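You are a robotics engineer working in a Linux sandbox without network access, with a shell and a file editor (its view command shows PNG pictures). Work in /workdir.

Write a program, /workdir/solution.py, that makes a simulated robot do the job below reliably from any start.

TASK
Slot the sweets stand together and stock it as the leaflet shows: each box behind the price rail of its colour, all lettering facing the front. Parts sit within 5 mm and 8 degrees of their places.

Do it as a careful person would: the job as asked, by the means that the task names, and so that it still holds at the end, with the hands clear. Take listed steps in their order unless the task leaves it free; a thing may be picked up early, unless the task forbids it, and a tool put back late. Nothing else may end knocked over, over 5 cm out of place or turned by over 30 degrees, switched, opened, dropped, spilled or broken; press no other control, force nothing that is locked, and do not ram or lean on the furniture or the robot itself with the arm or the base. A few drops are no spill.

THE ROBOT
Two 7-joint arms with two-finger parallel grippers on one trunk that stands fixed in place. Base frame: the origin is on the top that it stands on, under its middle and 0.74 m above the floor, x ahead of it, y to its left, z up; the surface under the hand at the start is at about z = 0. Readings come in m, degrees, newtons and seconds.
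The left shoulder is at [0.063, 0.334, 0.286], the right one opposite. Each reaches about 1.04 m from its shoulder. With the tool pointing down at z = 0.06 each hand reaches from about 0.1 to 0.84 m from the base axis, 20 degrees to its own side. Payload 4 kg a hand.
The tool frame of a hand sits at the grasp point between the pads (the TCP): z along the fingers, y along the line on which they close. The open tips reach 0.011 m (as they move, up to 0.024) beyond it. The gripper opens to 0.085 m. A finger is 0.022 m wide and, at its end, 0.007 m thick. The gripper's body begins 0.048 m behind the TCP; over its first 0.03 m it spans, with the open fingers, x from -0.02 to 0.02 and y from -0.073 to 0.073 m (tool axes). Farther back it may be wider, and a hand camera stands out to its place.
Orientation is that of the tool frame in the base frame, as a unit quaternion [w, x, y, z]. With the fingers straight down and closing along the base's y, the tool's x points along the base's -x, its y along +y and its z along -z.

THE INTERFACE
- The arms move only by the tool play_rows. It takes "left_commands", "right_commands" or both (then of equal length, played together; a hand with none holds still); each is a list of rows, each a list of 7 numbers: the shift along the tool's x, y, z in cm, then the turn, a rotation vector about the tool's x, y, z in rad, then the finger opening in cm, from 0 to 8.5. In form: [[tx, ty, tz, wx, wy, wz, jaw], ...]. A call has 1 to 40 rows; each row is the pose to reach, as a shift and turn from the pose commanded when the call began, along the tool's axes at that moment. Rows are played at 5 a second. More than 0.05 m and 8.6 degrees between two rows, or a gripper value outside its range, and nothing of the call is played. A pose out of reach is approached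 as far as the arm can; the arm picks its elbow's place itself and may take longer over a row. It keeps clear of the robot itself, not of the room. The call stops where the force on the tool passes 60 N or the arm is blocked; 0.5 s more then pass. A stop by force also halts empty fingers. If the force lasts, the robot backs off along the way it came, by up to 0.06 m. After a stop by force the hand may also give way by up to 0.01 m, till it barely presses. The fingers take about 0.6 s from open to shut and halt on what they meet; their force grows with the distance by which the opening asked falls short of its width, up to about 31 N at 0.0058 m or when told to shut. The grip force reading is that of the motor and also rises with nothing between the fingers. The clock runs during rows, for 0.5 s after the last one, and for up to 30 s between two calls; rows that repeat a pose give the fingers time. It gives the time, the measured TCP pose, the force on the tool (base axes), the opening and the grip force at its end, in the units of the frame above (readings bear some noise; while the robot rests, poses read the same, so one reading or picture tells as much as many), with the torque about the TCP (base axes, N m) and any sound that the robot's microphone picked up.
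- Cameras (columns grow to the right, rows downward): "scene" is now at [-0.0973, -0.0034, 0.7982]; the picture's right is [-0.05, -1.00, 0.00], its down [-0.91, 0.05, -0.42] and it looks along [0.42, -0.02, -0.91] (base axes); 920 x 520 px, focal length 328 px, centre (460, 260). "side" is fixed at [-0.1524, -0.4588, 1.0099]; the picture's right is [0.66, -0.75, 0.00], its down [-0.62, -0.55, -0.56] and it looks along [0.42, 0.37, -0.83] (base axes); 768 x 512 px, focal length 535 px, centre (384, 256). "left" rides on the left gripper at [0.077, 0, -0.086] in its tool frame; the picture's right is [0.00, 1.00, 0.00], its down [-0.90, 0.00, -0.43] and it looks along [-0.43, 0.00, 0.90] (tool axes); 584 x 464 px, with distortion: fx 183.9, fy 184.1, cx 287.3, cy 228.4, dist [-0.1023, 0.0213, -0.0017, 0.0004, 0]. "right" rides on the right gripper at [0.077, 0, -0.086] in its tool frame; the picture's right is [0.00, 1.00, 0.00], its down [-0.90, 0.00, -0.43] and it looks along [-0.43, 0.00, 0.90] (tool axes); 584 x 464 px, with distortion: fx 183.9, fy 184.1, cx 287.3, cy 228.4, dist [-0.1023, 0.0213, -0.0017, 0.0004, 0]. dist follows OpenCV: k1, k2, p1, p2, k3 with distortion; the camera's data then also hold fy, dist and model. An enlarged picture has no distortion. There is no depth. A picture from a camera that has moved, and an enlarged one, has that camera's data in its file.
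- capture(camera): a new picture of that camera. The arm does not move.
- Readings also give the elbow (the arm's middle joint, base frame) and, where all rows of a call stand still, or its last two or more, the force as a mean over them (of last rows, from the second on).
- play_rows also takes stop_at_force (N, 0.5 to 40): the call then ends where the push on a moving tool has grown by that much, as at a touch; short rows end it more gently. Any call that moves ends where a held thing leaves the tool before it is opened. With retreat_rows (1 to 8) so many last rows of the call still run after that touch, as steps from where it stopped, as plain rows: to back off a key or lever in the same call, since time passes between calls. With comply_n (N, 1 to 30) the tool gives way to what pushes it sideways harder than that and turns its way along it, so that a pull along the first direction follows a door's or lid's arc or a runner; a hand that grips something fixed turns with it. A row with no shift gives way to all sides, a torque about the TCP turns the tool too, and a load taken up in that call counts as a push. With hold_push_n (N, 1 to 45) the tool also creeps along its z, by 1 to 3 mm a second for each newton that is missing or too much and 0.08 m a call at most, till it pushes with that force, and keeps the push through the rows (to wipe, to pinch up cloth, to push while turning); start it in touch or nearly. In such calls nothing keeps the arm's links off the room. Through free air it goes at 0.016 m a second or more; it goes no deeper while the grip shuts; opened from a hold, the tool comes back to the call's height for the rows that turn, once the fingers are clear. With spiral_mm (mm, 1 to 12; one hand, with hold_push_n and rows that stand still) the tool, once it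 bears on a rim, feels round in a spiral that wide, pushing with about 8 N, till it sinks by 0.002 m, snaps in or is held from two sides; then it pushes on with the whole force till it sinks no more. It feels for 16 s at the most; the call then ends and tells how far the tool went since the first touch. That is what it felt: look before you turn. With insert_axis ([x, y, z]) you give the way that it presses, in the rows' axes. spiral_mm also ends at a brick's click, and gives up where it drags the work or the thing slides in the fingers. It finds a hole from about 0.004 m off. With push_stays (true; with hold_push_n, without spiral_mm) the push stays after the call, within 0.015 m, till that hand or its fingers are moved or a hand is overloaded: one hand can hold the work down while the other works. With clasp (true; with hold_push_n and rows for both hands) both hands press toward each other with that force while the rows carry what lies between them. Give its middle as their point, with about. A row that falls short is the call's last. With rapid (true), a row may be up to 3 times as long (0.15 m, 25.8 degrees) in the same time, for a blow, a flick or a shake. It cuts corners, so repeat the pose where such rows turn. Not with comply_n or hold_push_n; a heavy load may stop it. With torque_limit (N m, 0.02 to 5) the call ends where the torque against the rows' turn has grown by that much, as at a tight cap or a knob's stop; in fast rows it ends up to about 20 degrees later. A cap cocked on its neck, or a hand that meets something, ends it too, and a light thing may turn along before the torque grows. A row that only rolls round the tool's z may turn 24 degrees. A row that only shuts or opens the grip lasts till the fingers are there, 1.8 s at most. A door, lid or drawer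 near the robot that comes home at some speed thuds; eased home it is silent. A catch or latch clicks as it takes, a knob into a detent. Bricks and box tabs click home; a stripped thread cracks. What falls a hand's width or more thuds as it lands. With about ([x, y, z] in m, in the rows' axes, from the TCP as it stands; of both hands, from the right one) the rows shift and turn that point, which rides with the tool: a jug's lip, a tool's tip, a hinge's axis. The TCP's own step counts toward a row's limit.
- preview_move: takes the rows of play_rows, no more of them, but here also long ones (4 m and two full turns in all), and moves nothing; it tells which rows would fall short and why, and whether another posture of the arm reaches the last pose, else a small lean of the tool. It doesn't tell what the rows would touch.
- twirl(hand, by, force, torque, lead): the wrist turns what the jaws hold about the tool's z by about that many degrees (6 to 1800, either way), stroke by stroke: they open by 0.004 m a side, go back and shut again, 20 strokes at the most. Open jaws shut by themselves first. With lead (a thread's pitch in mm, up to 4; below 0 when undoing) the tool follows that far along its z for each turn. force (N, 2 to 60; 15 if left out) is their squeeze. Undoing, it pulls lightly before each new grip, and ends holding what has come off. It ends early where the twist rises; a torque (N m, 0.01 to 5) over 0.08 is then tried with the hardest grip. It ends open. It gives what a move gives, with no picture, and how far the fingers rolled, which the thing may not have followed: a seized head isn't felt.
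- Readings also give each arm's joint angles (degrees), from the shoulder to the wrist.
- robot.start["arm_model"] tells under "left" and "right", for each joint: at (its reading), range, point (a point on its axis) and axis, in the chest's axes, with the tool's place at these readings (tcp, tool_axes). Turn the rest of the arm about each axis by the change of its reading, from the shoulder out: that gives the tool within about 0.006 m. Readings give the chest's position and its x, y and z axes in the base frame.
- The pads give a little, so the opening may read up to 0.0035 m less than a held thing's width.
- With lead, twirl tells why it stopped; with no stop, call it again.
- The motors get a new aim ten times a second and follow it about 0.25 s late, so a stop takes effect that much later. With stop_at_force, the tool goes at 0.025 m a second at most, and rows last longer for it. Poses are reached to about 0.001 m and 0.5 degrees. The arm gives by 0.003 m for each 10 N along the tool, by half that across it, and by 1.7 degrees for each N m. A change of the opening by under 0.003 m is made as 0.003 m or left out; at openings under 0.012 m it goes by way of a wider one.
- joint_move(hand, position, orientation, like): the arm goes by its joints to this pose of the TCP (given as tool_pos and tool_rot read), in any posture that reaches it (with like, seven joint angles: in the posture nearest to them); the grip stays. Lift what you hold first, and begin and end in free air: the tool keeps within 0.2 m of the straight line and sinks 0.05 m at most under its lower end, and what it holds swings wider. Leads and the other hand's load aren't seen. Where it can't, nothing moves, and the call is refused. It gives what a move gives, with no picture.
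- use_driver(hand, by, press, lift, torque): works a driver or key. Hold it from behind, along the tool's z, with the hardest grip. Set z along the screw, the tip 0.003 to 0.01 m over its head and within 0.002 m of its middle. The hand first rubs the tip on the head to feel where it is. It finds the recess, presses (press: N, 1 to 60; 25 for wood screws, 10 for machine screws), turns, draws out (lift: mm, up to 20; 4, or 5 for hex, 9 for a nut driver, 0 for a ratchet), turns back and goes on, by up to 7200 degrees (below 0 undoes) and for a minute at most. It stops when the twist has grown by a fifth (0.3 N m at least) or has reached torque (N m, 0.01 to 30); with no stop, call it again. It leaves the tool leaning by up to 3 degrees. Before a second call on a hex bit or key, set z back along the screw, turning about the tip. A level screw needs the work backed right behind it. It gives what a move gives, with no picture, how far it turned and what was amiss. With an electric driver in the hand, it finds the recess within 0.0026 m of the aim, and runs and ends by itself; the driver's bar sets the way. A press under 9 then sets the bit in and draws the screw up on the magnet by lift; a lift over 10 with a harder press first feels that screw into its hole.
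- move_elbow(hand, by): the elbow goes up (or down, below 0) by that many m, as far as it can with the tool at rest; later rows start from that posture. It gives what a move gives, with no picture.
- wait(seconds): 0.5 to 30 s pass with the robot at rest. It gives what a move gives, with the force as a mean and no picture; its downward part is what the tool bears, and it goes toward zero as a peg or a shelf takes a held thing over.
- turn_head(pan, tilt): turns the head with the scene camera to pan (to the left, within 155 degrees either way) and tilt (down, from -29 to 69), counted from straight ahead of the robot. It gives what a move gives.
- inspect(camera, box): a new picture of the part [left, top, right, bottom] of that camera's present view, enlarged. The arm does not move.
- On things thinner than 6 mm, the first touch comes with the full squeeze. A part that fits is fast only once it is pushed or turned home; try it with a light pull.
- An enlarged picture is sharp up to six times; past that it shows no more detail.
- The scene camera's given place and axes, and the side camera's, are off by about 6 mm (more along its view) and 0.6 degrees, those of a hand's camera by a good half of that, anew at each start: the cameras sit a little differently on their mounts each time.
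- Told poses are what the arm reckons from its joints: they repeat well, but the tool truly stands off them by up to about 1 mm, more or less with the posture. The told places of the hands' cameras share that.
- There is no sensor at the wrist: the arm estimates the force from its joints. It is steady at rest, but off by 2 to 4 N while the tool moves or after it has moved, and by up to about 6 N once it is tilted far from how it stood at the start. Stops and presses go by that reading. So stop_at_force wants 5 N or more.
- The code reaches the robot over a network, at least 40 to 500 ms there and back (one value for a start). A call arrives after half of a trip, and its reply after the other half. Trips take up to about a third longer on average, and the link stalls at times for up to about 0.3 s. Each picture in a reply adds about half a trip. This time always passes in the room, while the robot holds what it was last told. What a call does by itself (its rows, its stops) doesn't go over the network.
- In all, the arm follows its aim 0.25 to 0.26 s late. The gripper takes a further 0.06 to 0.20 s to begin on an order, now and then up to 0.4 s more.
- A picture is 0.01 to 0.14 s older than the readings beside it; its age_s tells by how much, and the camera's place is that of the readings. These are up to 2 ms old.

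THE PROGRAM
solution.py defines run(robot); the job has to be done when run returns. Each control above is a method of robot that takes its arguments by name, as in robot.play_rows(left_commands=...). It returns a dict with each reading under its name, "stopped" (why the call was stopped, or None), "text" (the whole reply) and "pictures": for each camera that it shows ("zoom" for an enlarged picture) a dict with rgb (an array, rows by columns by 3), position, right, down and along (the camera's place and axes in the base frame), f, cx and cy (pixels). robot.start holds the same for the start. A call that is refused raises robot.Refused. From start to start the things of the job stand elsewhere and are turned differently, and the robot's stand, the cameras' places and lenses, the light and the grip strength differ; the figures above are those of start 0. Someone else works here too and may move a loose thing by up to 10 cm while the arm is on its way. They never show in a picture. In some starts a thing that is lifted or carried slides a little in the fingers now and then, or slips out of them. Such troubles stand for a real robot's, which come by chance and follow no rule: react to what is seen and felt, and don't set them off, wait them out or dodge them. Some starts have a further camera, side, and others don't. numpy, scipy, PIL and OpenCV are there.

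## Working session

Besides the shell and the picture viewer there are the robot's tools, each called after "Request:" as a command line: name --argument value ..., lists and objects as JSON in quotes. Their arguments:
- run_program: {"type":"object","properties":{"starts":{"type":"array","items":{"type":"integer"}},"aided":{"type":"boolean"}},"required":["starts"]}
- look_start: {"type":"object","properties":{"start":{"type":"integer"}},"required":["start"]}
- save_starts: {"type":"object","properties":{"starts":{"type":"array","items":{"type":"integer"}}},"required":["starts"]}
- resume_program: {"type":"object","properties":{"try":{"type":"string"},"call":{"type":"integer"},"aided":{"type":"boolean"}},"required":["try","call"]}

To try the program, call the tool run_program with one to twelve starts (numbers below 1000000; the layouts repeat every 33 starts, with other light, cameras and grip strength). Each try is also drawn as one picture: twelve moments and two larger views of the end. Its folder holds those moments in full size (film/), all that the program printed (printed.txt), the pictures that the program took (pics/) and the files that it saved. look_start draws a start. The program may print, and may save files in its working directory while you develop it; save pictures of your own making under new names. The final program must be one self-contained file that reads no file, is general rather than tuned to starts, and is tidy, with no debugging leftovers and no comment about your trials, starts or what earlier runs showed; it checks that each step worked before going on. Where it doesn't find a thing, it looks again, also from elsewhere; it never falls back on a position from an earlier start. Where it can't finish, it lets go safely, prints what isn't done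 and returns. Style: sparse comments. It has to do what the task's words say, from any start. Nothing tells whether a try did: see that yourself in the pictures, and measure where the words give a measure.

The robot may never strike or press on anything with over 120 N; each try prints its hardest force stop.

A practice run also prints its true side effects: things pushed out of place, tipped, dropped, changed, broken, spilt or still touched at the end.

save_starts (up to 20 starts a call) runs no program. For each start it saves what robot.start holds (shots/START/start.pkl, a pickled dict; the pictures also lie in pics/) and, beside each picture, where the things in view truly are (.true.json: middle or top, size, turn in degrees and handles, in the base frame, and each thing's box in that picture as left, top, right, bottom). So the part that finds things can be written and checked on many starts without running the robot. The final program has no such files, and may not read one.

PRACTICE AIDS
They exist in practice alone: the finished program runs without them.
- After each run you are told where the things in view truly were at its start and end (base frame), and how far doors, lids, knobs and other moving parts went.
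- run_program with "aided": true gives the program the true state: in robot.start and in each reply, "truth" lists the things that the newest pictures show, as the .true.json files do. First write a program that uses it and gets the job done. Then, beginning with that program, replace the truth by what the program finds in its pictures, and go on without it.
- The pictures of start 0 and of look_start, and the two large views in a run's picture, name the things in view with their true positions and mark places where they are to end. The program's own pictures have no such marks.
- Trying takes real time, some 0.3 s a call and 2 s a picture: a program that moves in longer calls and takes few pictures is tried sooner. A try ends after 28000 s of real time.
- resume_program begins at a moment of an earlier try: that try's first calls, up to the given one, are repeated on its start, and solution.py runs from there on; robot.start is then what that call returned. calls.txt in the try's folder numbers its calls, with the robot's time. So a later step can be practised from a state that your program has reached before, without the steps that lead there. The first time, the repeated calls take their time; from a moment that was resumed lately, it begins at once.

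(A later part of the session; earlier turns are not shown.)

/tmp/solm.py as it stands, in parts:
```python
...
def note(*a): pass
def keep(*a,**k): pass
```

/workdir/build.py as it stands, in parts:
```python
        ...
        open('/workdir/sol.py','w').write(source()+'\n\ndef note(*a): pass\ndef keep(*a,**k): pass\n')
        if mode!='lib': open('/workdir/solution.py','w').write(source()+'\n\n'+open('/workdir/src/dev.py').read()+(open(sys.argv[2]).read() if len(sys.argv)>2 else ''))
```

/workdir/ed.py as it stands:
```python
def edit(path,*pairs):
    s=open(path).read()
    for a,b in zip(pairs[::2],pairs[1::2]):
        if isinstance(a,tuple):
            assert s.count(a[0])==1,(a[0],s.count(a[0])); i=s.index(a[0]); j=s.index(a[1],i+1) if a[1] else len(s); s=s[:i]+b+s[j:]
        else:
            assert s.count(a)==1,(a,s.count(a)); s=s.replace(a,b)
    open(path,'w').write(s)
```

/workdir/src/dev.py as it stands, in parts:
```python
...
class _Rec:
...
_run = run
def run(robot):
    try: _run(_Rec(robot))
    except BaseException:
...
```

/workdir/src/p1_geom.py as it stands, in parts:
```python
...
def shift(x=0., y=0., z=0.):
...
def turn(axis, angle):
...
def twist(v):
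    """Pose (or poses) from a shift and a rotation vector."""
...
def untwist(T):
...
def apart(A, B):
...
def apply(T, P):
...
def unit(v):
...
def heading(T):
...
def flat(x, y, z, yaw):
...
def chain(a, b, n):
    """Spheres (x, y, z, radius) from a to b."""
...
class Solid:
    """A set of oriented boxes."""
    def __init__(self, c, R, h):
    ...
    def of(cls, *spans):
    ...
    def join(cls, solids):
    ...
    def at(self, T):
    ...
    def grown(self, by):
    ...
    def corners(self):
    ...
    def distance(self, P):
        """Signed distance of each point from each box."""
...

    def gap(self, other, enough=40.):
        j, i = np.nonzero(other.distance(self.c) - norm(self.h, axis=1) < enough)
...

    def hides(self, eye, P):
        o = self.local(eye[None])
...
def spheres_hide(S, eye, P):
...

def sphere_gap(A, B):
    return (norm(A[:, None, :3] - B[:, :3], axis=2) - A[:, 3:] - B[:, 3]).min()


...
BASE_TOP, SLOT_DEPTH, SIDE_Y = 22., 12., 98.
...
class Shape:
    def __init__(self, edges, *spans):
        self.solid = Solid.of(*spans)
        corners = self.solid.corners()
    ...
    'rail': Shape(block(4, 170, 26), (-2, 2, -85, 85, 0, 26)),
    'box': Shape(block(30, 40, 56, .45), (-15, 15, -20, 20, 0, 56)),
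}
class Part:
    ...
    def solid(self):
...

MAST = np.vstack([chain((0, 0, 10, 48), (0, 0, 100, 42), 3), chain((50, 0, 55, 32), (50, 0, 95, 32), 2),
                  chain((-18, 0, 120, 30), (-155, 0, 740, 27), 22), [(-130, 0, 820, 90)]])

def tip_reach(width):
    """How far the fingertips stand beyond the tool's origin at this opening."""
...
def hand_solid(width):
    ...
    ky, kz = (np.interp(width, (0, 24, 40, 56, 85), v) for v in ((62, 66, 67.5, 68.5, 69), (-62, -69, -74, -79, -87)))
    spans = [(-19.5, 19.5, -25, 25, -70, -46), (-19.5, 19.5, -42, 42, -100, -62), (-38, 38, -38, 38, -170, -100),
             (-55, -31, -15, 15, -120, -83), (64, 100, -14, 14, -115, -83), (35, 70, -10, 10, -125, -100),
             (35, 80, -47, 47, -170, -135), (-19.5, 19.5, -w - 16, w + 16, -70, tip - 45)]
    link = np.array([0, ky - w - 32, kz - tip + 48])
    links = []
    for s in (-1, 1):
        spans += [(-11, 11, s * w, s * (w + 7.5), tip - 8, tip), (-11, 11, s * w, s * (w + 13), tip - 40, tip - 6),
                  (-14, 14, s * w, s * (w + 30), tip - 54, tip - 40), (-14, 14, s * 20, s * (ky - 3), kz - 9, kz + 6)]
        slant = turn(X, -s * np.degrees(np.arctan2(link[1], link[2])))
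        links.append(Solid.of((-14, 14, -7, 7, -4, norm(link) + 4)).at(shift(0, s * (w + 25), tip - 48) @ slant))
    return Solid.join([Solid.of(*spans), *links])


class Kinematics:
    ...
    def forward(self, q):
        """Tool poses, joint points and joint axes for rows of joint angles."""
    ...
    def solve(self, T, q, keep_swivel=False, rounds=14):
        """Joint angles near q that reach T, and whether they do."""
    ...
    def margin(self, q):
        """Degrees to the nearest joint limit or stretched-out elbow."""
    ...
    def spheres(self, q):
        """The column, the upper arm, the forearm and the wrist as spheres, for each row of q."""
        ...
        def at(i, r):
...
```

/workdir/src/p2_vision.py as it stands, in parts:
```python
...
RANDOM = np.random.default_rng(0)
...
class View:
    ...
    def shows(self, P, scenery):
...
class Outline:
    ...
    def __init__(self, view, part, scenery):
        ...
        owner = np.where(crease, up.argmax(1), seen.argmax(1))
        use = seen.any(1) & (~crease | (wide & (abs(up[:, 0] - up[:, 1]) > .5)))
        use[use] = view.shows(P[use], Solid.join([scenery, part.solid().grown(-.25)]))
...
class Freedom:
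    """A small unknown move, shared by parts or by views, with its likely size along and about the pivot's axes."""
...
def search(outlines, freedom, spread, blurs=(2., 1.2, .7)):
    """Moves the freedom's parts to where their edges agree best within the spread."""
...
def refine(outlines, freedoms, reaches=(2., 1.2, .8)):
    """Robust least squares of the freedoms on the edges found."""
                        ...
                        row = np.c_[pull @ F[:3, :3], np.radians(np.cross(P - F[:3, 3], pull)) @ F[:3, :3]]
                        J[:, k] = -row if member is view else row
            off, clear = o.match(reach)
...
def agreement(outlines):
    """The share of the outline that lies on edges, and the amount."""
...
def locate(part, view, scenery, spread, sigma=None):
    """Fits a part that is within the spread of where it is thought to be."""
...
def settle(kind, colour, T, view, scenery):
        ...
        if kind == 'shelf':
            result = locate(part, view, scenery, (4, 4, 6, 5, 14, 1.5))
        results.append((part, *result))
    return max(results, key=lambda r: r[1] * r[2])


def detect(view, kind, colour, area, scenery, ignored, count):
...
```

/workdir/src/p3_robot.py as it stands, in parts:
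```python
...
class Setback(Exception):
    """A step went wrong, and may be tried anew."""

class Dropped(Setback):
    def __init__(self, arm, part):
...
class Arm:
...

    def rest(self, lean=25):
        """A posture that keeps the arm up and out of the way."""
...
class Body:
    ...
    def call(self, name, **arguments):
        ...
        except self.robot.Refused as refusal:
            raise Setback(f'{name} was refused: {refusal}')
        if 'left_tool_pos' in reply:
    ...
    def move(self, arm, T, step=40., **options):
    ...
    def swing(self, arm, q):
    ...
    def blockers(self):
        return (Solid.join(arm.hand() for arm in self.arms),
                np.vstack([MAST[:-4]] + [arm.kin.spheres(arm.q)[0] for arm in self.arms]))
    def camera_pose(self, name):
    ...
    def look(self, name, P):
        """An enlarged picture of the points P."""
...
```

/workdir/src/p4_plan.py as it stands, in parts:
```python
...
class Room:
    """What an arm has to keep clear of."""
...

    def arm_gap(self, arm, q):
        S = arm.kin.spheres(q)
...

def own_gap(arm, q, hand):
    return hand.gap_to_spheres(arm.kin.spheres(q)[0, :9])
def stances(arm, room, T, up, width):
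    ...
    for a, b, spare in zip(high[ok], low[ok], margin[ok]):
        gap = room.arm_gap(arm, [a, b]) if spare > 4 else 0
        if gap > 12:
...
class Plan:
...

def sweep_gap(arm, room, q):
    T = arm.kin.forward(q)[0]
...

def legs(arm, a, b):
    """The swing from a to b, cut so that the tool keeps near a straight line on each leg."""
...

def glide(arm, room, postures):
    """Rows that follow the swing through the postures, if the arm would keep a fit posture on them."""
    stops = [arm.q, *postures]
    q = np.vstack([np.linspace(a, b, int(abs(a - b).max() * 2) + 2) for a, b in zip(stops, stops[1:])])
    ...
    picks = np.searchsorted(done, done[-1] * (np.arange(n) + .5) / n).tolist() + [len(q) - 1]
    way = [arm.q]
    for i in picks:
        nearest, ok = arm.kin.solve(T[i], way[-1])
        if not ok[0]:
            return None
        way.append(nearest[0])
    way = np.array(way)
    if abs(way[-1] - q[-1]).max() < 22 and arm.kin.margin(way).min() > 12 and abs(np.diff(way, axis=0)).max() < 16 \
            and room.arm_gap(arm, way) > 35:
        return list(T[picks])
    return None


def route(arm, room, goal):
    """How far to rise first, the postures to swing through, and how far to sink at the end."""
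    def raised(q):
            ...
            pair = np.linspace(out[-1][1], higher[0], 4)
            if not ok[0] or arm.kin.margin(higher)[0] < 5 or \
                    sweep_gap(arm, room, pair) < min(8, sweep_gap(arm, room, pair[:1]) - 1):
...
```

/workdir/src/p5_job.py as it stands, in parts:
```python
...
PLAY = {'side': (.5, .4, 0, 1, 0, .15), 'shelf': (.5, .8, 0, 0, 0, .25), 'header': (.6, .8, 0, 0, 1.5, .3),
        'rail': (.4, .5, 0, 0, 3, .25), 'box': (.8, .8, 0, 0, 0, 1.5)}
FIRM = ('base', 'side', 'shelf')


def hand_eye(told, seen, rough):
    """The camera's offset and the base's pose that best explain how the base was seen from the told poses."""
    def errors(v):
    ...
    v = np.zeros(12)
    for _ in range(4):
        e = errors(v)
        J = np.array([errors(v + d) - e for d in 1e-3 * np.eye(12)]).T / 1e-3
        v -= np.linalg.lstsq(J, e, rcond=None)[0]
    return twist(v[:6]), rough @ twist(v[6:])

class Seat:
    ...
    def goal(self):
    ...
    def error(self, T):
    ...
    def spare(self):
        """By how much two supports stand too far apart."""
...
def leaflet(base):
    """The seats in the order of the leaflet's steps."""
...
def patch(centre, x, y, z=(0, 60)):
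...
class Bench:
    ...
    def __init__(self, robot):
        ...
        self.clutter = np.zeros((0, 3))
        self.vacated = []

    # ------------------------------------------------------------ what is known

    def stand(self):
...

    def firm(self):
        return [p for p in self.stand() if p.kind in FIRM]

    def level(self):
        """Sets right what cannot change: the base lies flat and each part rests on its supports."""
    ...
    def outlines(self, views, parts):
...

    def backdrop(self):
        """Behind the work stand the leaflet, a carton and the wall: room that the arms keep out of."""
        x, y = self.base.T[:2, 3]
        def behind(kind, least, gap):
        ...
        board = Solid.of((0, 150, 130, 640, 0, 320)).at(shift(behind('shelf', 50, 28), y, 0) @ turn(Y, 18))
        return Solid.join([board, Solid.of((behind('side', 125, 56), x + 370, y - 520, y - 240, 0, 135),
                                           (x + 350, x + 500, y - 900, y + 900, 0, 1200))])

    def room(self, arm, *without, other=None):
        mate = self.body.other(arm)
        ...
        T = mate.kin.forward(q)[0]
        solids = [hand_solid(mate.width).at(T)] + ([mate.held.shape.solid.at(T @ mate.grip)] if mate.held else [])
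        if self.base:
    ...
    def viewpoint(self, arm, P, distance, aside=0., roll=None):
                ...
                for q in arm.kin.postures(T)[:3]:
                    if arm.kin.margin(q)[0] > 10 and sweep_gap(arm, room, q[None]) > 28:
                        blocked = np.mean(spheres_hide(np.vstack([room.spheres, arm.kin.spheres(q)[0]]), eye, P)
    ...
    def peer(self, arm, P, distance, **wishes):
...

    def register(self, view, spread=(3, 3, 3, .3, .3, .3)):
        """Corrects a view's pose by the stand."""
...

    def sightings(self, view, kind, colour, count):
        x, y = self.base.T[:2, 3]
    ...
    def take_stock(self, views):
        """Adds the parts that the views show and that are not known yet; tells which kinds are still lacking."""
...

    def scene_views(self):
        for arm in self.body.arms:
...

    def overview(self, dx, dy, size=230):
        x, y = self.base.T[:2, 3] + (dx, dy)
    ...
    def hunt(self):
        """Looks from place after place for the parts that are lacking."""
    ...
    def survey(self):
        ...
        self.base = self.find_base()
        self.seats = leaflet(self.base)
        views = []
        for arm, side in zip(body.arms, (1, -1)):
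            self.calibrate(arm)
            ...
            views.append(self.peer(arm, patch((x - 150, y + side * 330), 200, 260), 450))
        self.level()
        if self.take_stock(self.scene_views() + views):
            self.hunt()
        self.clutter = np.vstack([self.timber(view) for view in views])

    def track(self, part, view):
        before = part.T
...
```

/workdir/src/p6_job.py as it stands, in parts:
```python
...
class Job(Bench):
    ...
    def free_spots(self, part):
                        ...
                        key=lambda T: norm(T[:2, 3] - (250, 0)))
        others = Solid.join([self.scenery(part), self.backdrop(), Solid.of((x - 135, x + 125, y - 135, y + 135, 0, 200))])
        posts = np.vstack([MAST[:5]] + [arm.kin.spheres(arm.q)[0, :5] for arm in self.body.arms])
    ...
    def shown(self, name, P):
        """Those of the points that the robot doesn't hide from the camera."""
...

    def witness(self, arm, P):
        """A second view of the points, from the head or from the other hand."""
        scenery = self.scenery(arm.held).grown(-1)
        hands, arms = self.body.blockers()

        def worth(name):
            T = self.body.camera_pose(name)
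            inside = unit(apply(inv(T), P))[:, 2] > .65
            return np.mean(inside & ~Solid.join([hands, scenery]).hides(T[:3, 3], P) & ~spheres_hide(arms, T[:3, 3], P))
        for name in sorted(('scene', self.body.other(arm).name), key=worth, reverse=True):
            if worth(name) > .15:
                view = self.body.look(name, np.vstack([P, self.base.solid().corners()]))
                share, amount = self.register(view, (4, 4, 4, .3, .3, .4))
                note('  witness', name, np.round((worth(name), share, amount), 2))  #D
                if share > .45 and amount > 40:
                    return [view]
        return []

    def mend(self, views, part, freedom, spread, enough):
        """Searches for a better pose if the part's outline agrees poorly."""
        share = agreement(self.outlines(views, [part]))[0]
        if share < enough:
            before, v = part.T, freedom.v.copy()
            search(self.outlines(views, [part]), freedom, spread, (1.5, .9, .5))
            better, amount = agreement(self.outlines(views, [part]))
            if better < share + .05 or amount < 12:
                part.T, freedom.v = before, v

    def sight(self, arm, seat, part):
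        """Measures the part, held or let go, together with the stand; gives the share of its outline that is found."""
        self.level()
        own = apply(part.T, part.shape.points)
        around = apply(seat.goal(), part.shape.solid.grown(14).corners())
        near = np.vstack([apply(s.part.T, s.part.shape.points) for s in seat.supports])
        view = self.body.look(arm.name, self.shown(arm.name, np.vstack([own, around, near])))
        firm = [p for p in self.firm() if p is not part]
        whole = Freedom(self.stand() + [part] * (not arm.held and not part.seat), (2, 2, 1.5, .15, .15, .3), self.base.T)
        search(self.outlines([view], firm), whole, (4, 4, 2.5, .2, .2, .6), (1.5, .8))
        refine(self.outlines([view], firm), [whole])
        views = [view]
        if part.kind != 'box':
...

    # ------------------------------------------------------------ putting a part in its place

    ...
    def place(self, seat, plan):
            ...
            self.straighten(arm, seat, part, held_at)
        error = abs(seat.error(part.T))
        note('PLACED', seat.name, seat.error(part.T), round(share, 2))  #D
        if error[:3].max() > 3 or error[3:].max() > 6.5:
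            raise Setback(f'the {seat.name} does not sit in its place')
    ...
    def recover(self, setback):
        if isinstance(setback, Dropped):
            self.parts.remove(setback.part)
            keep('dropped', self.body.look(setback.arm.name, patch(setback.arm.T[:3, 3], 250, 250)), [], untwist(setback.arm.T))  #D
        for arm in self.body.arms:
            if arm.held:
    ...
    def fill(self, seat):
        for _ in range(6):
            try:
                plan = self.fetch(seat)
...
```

View /workdir/m.png

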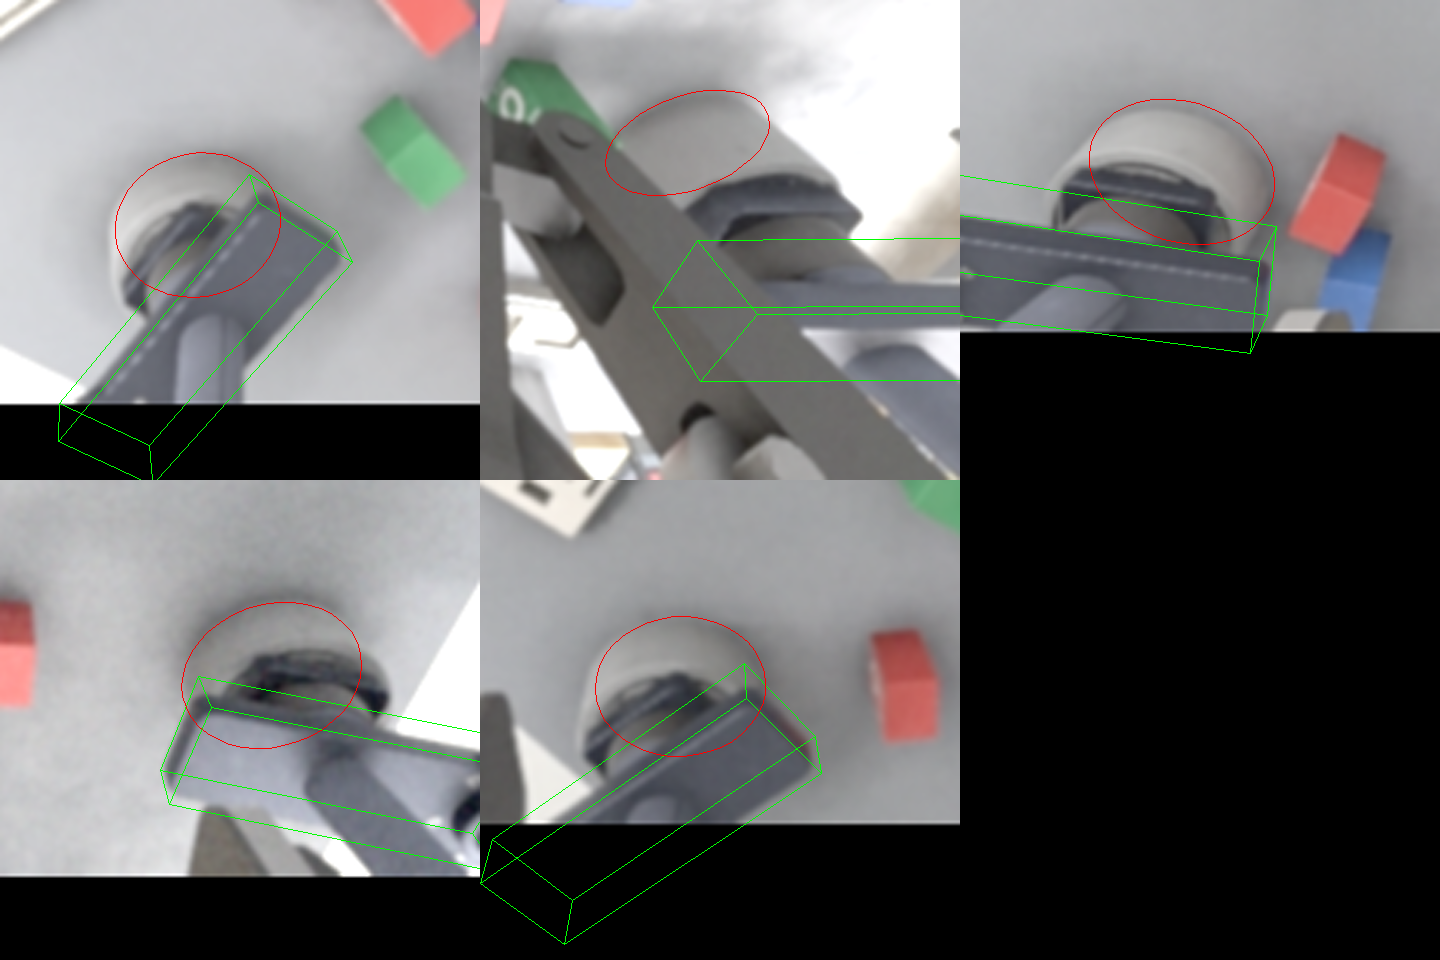

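```bash
cd /workdir && mkdir -p old/src009 && cp src/*.py old/src009/ && python3 - <<'E'
from ed import edit
edit('src/p1_geom.py',
('    def gap(self, other, enough=40.):','    def hides('),'''    def gaps(self, other, enough=40.):
        """The gap to each of the other's boxes."""
        out = np.full(len(other.c), float(enough))
        j, i = np.nonzero(other.distance(self.c) - norm(self.h, axis=1) < enough)
        if len(i):
            A, B = self.R[i], other.R[j]
            a, b = A.transpose(0, 2, 1), B.transpose(0, 2, 1)
            axes = np.concatenate([a, b, unit(np.cross(a[:, :, None], b[:, None]).reshape(-1, 9, 3))], 1)
            sep = (abs(axes @ (other.c[j] - self.c[i])[..., None]) - abs(axes @ A) @ self.h[i][..., None]
                   - abs(axes @ B) @ other.h[j][..., None])[..., 0]
            sep[norm(axes, axis=2) < .5] = -np.inf
            np.minimum.at(out, j, sep.max(1))
        return out

    def gap(self, other, enough=40.):
        return self.gaps(other, enough).min(initial=enough)

''',
'''def sphere_gap(A, B):
    return (norm(A[:, None, :3] - B[:, :3], axis=2) - A[:, 3:] - B[:, 3]).min()
''','''def sphere_gaps(A, B):
    """The gap from the spheres A to each of the spheres B."""
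    return (norm(A[:, None, :3] - B[:, :3], axis=2) - A[:, 3:] - B[:, 3]).min(0)
''',
('MAST = np.vstack','def tip_reach'),'''MAST = np.vstack([chain((0, 0, 5, 49), (0, 0, 55, 49), 3), chain((0, 0, 85, 38), (-8, 0, 120, 22), 3),
                  chain((-12, 0, 135, 22), (-155, 0, 740, 27), 26), [(-130, 0, 820, 90)]])
MAST_PLATE = Solid.of((-110, 68, -27, 27, 82, 113))


''',
('    spans = [(-19.5, 19.5, -25','    return Solid.join([Solid.of(*spans)'),'''    spans = [(-19.5, 19.5, -25, 25, -70, -46), (-19.5, 19.5, -42, 42, -100, -62), (-38, 38, -38, 38, -170, -100),
             (-55, -31, -15, 15, -120, -83), (64, 100, -14, 14, -115, -83), (35, 70, -10, 10, -125, -100),
             (35, 80, -47, 47, -170, -135)]
    links = []
    for s in (-1, 1):
        spans += [(-11, 11, s * w, s * (w + 7.5), tip - 8, tip), (-11, 11, s * w, s * (w + 13), tip - 40, tip - 6),
                  (-14, 14, s * w, s * (w + 30), tip - 54, tip - 40), (-14, 14, s * 20, s * (ky - 3), kz - 9, kz + 6)]
        for half, (y0, z0), (y1, z1) in ((14, (w + 25, tip - 48), (ky - 7, kz)), (19.5, (w + 8, tip - 50), (13, -63))):
            slant = turn(X, -s * np.degrees(np.arctan2(y1 - y0, z1 - z0)))
            bar = Solid.of((-half, half, -7, 7, -5, np.hypot(y1 - y0, z1 - z0) + 4))
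            links.append(bar.at(shift(0, s * y0, z0) @ slant))
''',
'''    def __init__(self, edges, *spans):
        self.solid''','''    def __init__(self, edges, *spans, creased=True):
        self.creased = creased
        self.solid''',
"(-15, 15, -20, 20, 0, 56)),","(-15, 15, -20, 20, 0, 56), creased=False),")

edit('src/p2_vision.py',
"(wide & (abs(up[:, 0] - up[:, 1]) > .5)))","(wide & (abs(up[:, 0] - up[:, 1]) > .5) & shape.creased))",
'''            result = locate(part, view, scenery, (4, 4, 6, 5, 14, 1.5))
''','''            result = locate(part, view, scenery, (4, 4, 6, 5, 14, 1.5))
        if kind == 'base':
            result = locate(part, view, scenery, (9, 9, 14, .4, .4, 1), (9, 9, 14, 1.5, 1.5, 2))
''')

edit('src/p3_robot.py',
"class Dropped(Setback):",'''class Refusal(Setback):
    """The robot did not take an order."""


class Dropped(Setback):''',
"raise Setback(f'{name} was refused","raise Refusal(f'{name} was refused",
"return (Solid.join(arm.hand() for arm in self.arms),","return (Solid.join([MAST_PLATE] + [arm.hand() for arm in self.arms]),")

edit('src/p4_plan.py',
('    def arm_gap(self','def own_gap'),'''    def arm_gaps(self, arm, q):
        S = arm.kin.spheres(q)
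        moving, outer = S[:, 10:].reshape(-1, 4), S[:, 22:].reshape(-1, 4)
        return np.r_[(self.solid.distance(moving[:, :3]) - moving[:, 3]).min(1), sphere_gaps(moving, self.spheres),
                     sphere_gaps(outer, S[0, :9]), (moving[:, 1:3] - moving[:, 3:]).min(0) - (self.right_limit, 0)]


''',
"gap = room.arm_gap(arm, [a, b]) if","gap = room.arm_gaps(arm, [a, b]).min() if",
('def sweep_gap(','def legs('),'''def sweep_gaps(arm, room, q):
    """The least gap to each obstacle over the postures."""
    T = arm.kin.forward(q)[0]
    load = [hand_solid(max(arm.width, arm.jaw))] + ([arm.held.shape.solid.at(arm.grip)] if arm.held else [])
    hand = Solid.join(load).at(T)
    return np.r_[hand.gaps(room.solid, 30.), hand.distance(room.spheres[:, :3]).min(0) - room.spheres[:, 3] - 5,
                 hand.corners()[:, 1:].min(0) - (room.right_limit, 12), own_gap(arm, q[0], hand), room.arm_gaps(arm, q)]


def free_swing(arm, room, a, b, least=8.):
    """Whether the swing keeps well off each obstacle, or at any rate as far as its ends do."""
    q = np.linspace(a, b, int(abs(a - b).max() / 2.5) + 2)
    ends = sweep_gaps(arm, room, q[[0, -1]])
    return ends.min() >= least and (sweep_gaps(arm, room, q) >= np.minimum(22, ends - 2)).all()


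''',
('def glide(','    stops ='),'''def glide(arm, room, postures):
    """Rows that follow the swing as far as the arm is fit for them, and whether they will do in place of it."""
''',
("    way = [arm.q]\n    for i in picks",'def route('),'''    way = [arm.q]
    for i in picks:
        nearest, ok = arm.kin.solve(T[i], way[-1])
        if not ok[0] or arm.kin.margin(nearest)[0] < 4 or room.arm_gaps(arm, nearest).min() < 8:
            return list(T[picks[:len(way) - 1]]), False
        way.append(nearest[0])
    way = np.array(way)
    return list(T[picks]), (abs(way[-1] - q[-1]).max() < 22 and arm.kin.margin(way).min() > 12
                            and abs(np.diff(way, axis=0)).max() < 16 and room.arm_gaps(arm, way).min() > 35)


''',
("            if not ok[0] or arm.kin.margin(higher)[0] < 5",None),'''            if not ok[0] or arm.kin.margin(higher)[0] < 5 or \\
                    (sweep_gaps(arm, room, pair) < np.minimum(8, sweep_gaps(arm, room, pair[:1]) - 1.5)).any():
                break
            out.append((h, higher[0]))
        return out

    if free_swing(arm, room, arm.q, goal):
        return 0, legs(arm, arm.q, goal), 0
    pairs = sorted(itertools.product(raised(arm.q), raised(goal)), key=lambda p: p[0][0] + p[1][0])
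    for least in (8., -np.inf):
        for (rise, a), (sink, b) in pairs:
            if free_swing(arm, room, a, b, least):
                return rise, legs(arm, a, b), sink
    for attempt in range(300):
        (rise, a), (sink, b) = pairs[-1 - RANDOM.integers(min(len(pairs), 8))]
        mix = RANDOM.uniform(size=7)
        via = (a * mix + b * (1 - mix) + RANDOM.uniform(size=7) * (0, -30, 0, -25, 0, 25, 0)
               + RANDOM.normal(size=7) * attempt / 12)
        if arm.kin.margin(via)[0] > 5 and sweep_gaps(arm, room, via[None]).min() > 25 \\
                and free_swing(arm, room, a, via, -np.inf) and free_swing(arm, room, via, b, -np.inf):
            return rise, legs(arm, a, via) + legs(arm, via, b), sink
    raise Setback(f'no free way for the {arm.name} arm')
''')

edit('src/p5_job.py',
"FIRM = ('base', 'side', 'shelf')\n","",
'''    return twist(v[:6]), rough @ twist(v[6:])''','''    return twist(v[:6]), rough @ twist(v[6:]), abs(errors(v)[:-9]).max()''',
'''"""The camera's offset and the base's pose that best explain how the base was seen from the told poses."""''',
'''"""The camera's offset and the base's pose that best explain the views of the base, and the worst misfit."""''',
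"        self.vacated = []\n","        self.vacated = []\n        self.backdrop, self.right_limit = Solid.of(), -np.inf\n",
'''    def firm(self):
        return [p for p in self.stand() if p.kind in FIRM]
''','''    def steady(self):
        return [p for p in self.stand() if p.kind in ('base', 'shelf')]
''',
"    def backdrop(self):\n","    def fence(self):\n",
("        return Solid.join([board,","    def room("),'''        self.backdrop = Solid.join([board, Solid.of((behind('side', 125, 56), x + 370, y - 520, y - 240, 0, 135),
                                                    (x + 350, x + 500, y - 900, y + 900, 0, 1200))])
        self.right_limit = min(y - 625, -440)

''',
("        solids = [hand_solid(mate.width).at(T)]","    def rest("),'''        solids = [MAST_PLATE, self.backdrop, hand_solid(mate.width).at(T)]
        if mate.held:
            solids.append(mate.held.shape.solid.at(T @ mate.grip))
        if self.base:
            solids.append(self.scenery(arm.held, mate.held, *without))
        return Room(Solid.join(solids), np.vstack([MAST, mate.kin.spheres(q)[0]]), self.clutter, self.right_limit)

    # ------------------------------------------------------------ getting about

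    def go(self, arm, q):
        body, room = self.body, self.room(arm)
        for _ in range(4):
            if abs(arm.q - q).max() < 22 and sum(apart(arm.T, arm.kin.forward(q)[0][0])) < 4:
                return
            rise, postures, sink = route(arm, room, q)
            if rise and not body.move(arm, shift(z=rise) @ arm.aim, 30):
                raise Setback('the way up is blocked')
            rows, fit = glide(arm, room, postures)
            note('route', arm.name, rise, len(postures), sink, np.round(q), 'rows %d' % len(rows) if fit else 'joints')  #D
            try:
                while postures and not fit:
                    body.swing(arm, postures[0])
                    postures.pop(0)
            except Refusal:
                rows = glide(arm, room, postures)[0]
                body.play(arm, rows[:len(rows) // 2 + 2])
                continue
            if fit and not body.play(arm, rows) or sink and not body.move(arm, shift(z=-sink) @ arm.aim, 25):
                raise Setback(f'the way of the {arm.name} arm is blocked')
            return
        raise Setback(f'the {arm.name} arm does not get there')

''',
"sweep_gap(arm, room, q[None]) > 28","sweep_gaps(arm, room, q[None]).min() > 28",
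("    def register(","    def sightings("),'''    def fit(self, views, parts, freedom, spread, enough=.75, blurs=(2., 1.2, .7), reaches=(2., 1.2, .8)):
        """Refines a freedom; where the parts then agree poorly, searches the spread for something better."""
        refine(self.outlines(views, parts), [freedom], reaches)
        result = agreement(self.outlines(views, parts))
        if result[0] < enough:
            poses, v = [member.T for member in freedom.members], freedom.v.copy()
            search(self.outlines(views, parts), freedom, spread, blurs)
            found, freedom.v = freedom.v, np.zeros(6)
            refine(self.outlines(views, parts), [freedom], reaches)
            freedom.v += found
            better = agreement(self.outlines(views, parts))
            if better[0] > result[0] + .05 and better[1] > 12:
                return better
            for member, T in zip(freedom.members, poses):
                member.T = T
            freedom.v = v
        return result

    def register(self, view, spread):
        """Corrects a view's pose by the stand."""
        parts, before = self.steady(), self.base.T
        result = self.fit([view], parts, Freedom(parts, spread, before), spread)
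        back = before @ inv(self.base.T)
        for member in parts + [view]:
            member.T = back @ member.T
        return result

    def anchor(self, view):
        """Follows the stand in a view from the head, which stays put; tells whether the stand is found."""
        self.level()
        before, eye = self.base.T, view.T
        share, amount = self.register(view, (4, 4, 3, .2, .2, .5))
        for reach in (15, 40, 110, 110, 110):
            if share < .55:
                view.T = eye
                spread = (reach, reach, 0, 0, 0, 5 + reach / 4)
                blurs = (2 + reach / 20, 1.5 + reach / 40, 2, 1)
                self.fit([view], self.steady(), Freedom(self.stand(), spread, self.base.T), spread, .55, blurs)
                share, amount = self.register(view, (3, 3, 3, .2, .2, .5))
        found = share > .55 and amount > 30
        T = eye @ inv(view.T) @ self.base.T
        T = flat(*T[:2, 3], 0, heading(T))
        moved, turned = apart(before, T)
        note('  anchor', np.round((share, amount, moved, turned), 2))  #D
        fix = (T if found and (moved > 2.5 or turned > .6) else before) @ inv(self.base.T)
        for member in self.stand() + [view]:
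            member.T = fix @ member.T
        return found

    def calibrate(self, arm):
        """Finds how the hand's camera sits, from three views of the base that agree."""
        stations = ((.3, 85), (0, 0), (-.3, -85))[::int(np.sign(arm.q[6] or 1))]
        told, seen, rough = [], [], self.base.T
        for aside, roll in stations + stations[::-1][1:] + stations[1:] + stations[:2]:
            x, y = rough[:2, 3]
            view = self.peer(arm, apply(rough, patch((0, 0), 135, 145, (0, BASE_TOP))), 310, aside=aside, roll=roll)
            for base, share, amount in detect(view, 'base', 'yellow', (x - 250, x + 250, y - 250, y + 250),
                                              Solid.of(), None, 1):
                keep('calibration', view, [base], (share, amount))  #D
                if share > .62 and amount > 80:
                    told, seen, rough = told[-2:] + [view.told], seen[-2:] + [inv(view.T) @ base.T], base.T
            if len(seen) == 3:
                offset, T, misfit = hand_eye(told, seen, rough)
                note('calibration', arm.name, untwist(offset), untwist(T), round(misfit, 1))  #D
                if misfit < 4:
                    self.body.cameras[arm.name].offset, self.base.T = offset, T
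                    return
        raise Setback(f'the {arm.name} camera does not show the base well')

''',
("    def scene_views(","    def overview("),'''    def stand_view(self):
        return self.body.look('scene', apply(self.base.T, patch((0, 0), 150, 160, (0, 120))))

    def scene_views(self):
        for arm in self.body.arms:
            self.rest(arm)
        x, y = self.base.T[:2, 3]
        return [self.body.look('scene', patch((x - 150, y + side * 260), 300, 400)) for side in (1, -1)]

    def calibrate_head(self):
        for arm in self.body.arms:
            self.rest(arm)
        view = self.stand_view()
        for _ in range(3):
            share, amount = self.register(view, (14, 14, 14, .6, .6, 1.5))
            note('scene', share, amount, untwist(inv(view.told) @ view.T))  #D
            if share > .6:
                self.body.cameras['scene'].offset = inv(view.told) @ view.T
                return
        raise Setback('the head camera does not show the base well')

''',
"        self.seats = leaflet(self.base)\n","        self.seats = leaflet(self.base)\n        self.fence()\n",
"        self.level()\n        if self.take_stock(self.scene_views() + views):\n            self.hunt()\n",
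"        self.level()\n        self.calibrate_head()\n        if self.take_stock(self.scene_views() + views):\n            self.hunt()\n        self.fence()\n")

edit('src/p6_job.py',
"self.scenery(part), self.backdrop(), Solid","self.scenery(part), self.backdrop, MAST_PLATE, Solid",
("    def witness(","    # ------------------------------------------------------------ putting"),'''    def witness(self, arm, P):
        """A second view of the points, from the head or else from the other hand."""
        scenery = self.scenery(arm.held).grown(-1)
        hands, arms = self.body.blockers()

        def worth(name):
            T = self.body.camera_pose(name)
            inside = unit(apply(inv(T), P))[:, 2] > .65
            return np.mean(inside & ~Solid.join([hands, scenery]).hides(T[:3, 3], P) & ~spheres_hide(arms, T[:3, 3], P))
        view, mate = self.stand_view(), self.body.other(arm).name
        views = [view] * self.anchor(view)
        if (not views or worth('scene') < .5 * worth(mate)) and worth(mate) > .15:
            view = self.body.look(mate, np.vstack([P, self.base.solid().corners()]))
            share, amount = self.register(view, (4, 4, 4, .3, .3, .4))
            note('  witness', mate, np.round((worth(mate), worth('scene'), share, amount), 2))  #D
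            views += [view] * bool(share > .55 and amount > 30)
        return views

    def sight(self, arm, seat, part):
        """Measures the part, held or let go, together with the stand; gives the share of its outline that is found."""
        self.level()
        own = apply(part.T, part.shape.points)
        around = apply(seat.goal(), part.shape.solid.grown(14).corners())
        near = np.vstack([apply(s.part.T, s.part.shape.points) for s in seat.supports])
        view = self.body.look(arm.name, self.shown(arm.name, np.vstack([own, around, near])))
        hidden = near[~view.shows(near, Solid.of())]
        subject = hidden if len(seat.supports) == 2 and arm.held and len(hidden) else own
        others = []
        for second in (part.kind != 'box', True):
            if second and not others:
                others = self.witness(arm, subject)
            whole = Freedom(self.stand() + others + [part] * (not arm.held and not part.seat),
                            (2, 2, 1.5, .15, .15, .3), self.base.T)
            share = self.fit([view], self.steady(), whole, (4, 4, 2.5, .2, .2, .6), .7, (1.5, .8))[0]
            if share > .5 or others:
                break
        if share < .5 and not others:
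            raise Setback('the stand is not where it was')
        views = [view] + others
        for other in others:
            whole.pivots.pop(whole.members.index(other))
            whole.members.remove(other)
        freedoms = [whole] + [Freedom([v], (3, 3, 3, .2, .2, .2)) for v in others]
        firm = [p for p in self.stand() if p.kind in ('base', 'side', 'shelf') and p is not part]
        for p in firm[1:]:
            freedoms.append(Freedom([p], np.add(PLAY[p.kind], (0, 0, .15, .05, .05, 0))))
            if p.kind == 'side' and len(seat.supports) == 2:
                self.fit(views, [p], freedoms[-1], (0, 0, 0, 4.5, 0, 0), .8, (1.5, .9, .5), ())
                freedoms[-1].v[:] = 0
        if arm.held:
            play = Freedom([part], (3, .4, 3, .2, 2.5, .2), arm.T @ shift(z=12))
            self.fit(views, [part], play, (4, 1, 5, .4, 3, .4), .9, (1.5, .9, .5), (1.5, 1.))
            self.fit(views, [part], play, (14, 1, 14, .4, 14, .4), .7, (1.5, .9, .5), (1.5, 1.))
        else:
            play = Freedom([part], np.add(PLAY[part.kind], (.6, .6, .6, .6, .6, .3)))
            self.fit(views, [part], play, 2 * play.sigma + (0, 0, seat.depth, 2, 2, 0), .8, (1.5, .9, .5), (1.5, 1.))
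        found = play.v.copy()  #D
        play.v *= .3
        for reaches in ((1.5, 1.), (.7, .5)):
            refine(self.outlines(views, firm + [part]), freedoms + [play], reaches)
        if arm.held:
            arm.grip = inv(arm.T) @ part.T
        note('  sight whole', whole.v, 'play', play.v + .7 * found, 'leans', np.array([p.seat.error(p.T)[3] for p in firm if p.kind == 'side']), 'spare %.1f' % seat.spare(), 'error', seat.error(part.T))  #D
        for v in views: keep('sight', v, firm + [part], (*agreement(self.outlines([v], [part])), *agreement(self.outlines([v], firm))), self)  #D
        return agreement(self.outlines(views, [part]))[0]

''',
'''        error = abs(seat.error(part.T))
''','''        error = seat.error(part.T)
''',
"if error[:3].max() > 3 or error[3:].max() > 6.5:","if share < .3 or max(*abs(error[:2]), error[2]) > 3.5 or abs(error[3:]).max() > 7:",
"            self.parts.remove(setback.part)\n            keep('dropped', self.body.look(setback.arm.name, patch(setback.arm.T[:3, 3], 250, 250)), [], untwist(setback.arm.T))  #D\n",
"            self.parts.remove(setback.part)\n            keep('dropped', self.body.look(setback.arm.name, patch(setback.arm.T[:3, 3], 250, 250)), [], untwist(setback.arm.T))  #D\n",
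"        for _ in range(6):\n            try:","        for _ in range(4):\n            try:")
E
python3 build.py lib && timeout 570 python3 t_plan.py 0 5 2 1
```

```text
0 cpu 11 travel 37 siR9/t15 siR11/t15 shR2 shR4 shR4/t15 heL7/t15 raL28/t45/y89 raL7/y20 raL15 boL9/t15 boL16/t30 boL1 boL3 boR7 boR1 boL6 boL8/t15
5 cpu 15 travel 37 siR6/t15 siR8/t15 shR6 shR3 shR5 heR4/t15 raR13/t15 raR9/t15 raR18/t15 boL6 boL5/t15 boL1 boL9/t15 boL18/t15 boL1 boL5/t15 boL12/t15/X->[ 170. -213.] boL7
2 cpu 7 travel 35 siR6/t15 siR7/t15 shR3 shR1 shR2 heR4 raR11/t15 raR9/t15 raR15/t15 boR4 boL7 boL1 boL2 boL5 boL1 boL3 boL10/t15
1 cpu 8 travel 37 siR6/t15 siR13/t15 shL5 shR6 shR4/t15 heR3 raR13/t15 raR12 raR22 boL5 boL4 boL1 boL10/t15 boL11/t15 boL1 boL3 boL10/t15
```

```bash
cd /workdir && python3 - <<'E'
from ed import edit
edit('src/p2_vision.py',"J[:, k] = -row if member is view else row","J[:, k] += -row if member is view else row")
edit('src/p6_job.py','''        for other in others:
            whole.pivots.pop(whole.members.index(other))
            whole.members.remove(other)
''','')
edit('src/dev.py',"    try: _run(_Rec(robot))","    try: _run(_Rec(robot))")
E
python3 build.py dev; python3 -m pyflakes solution.py 2>&1 | head
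```

```text
python3.13: No module named pyflakes
```

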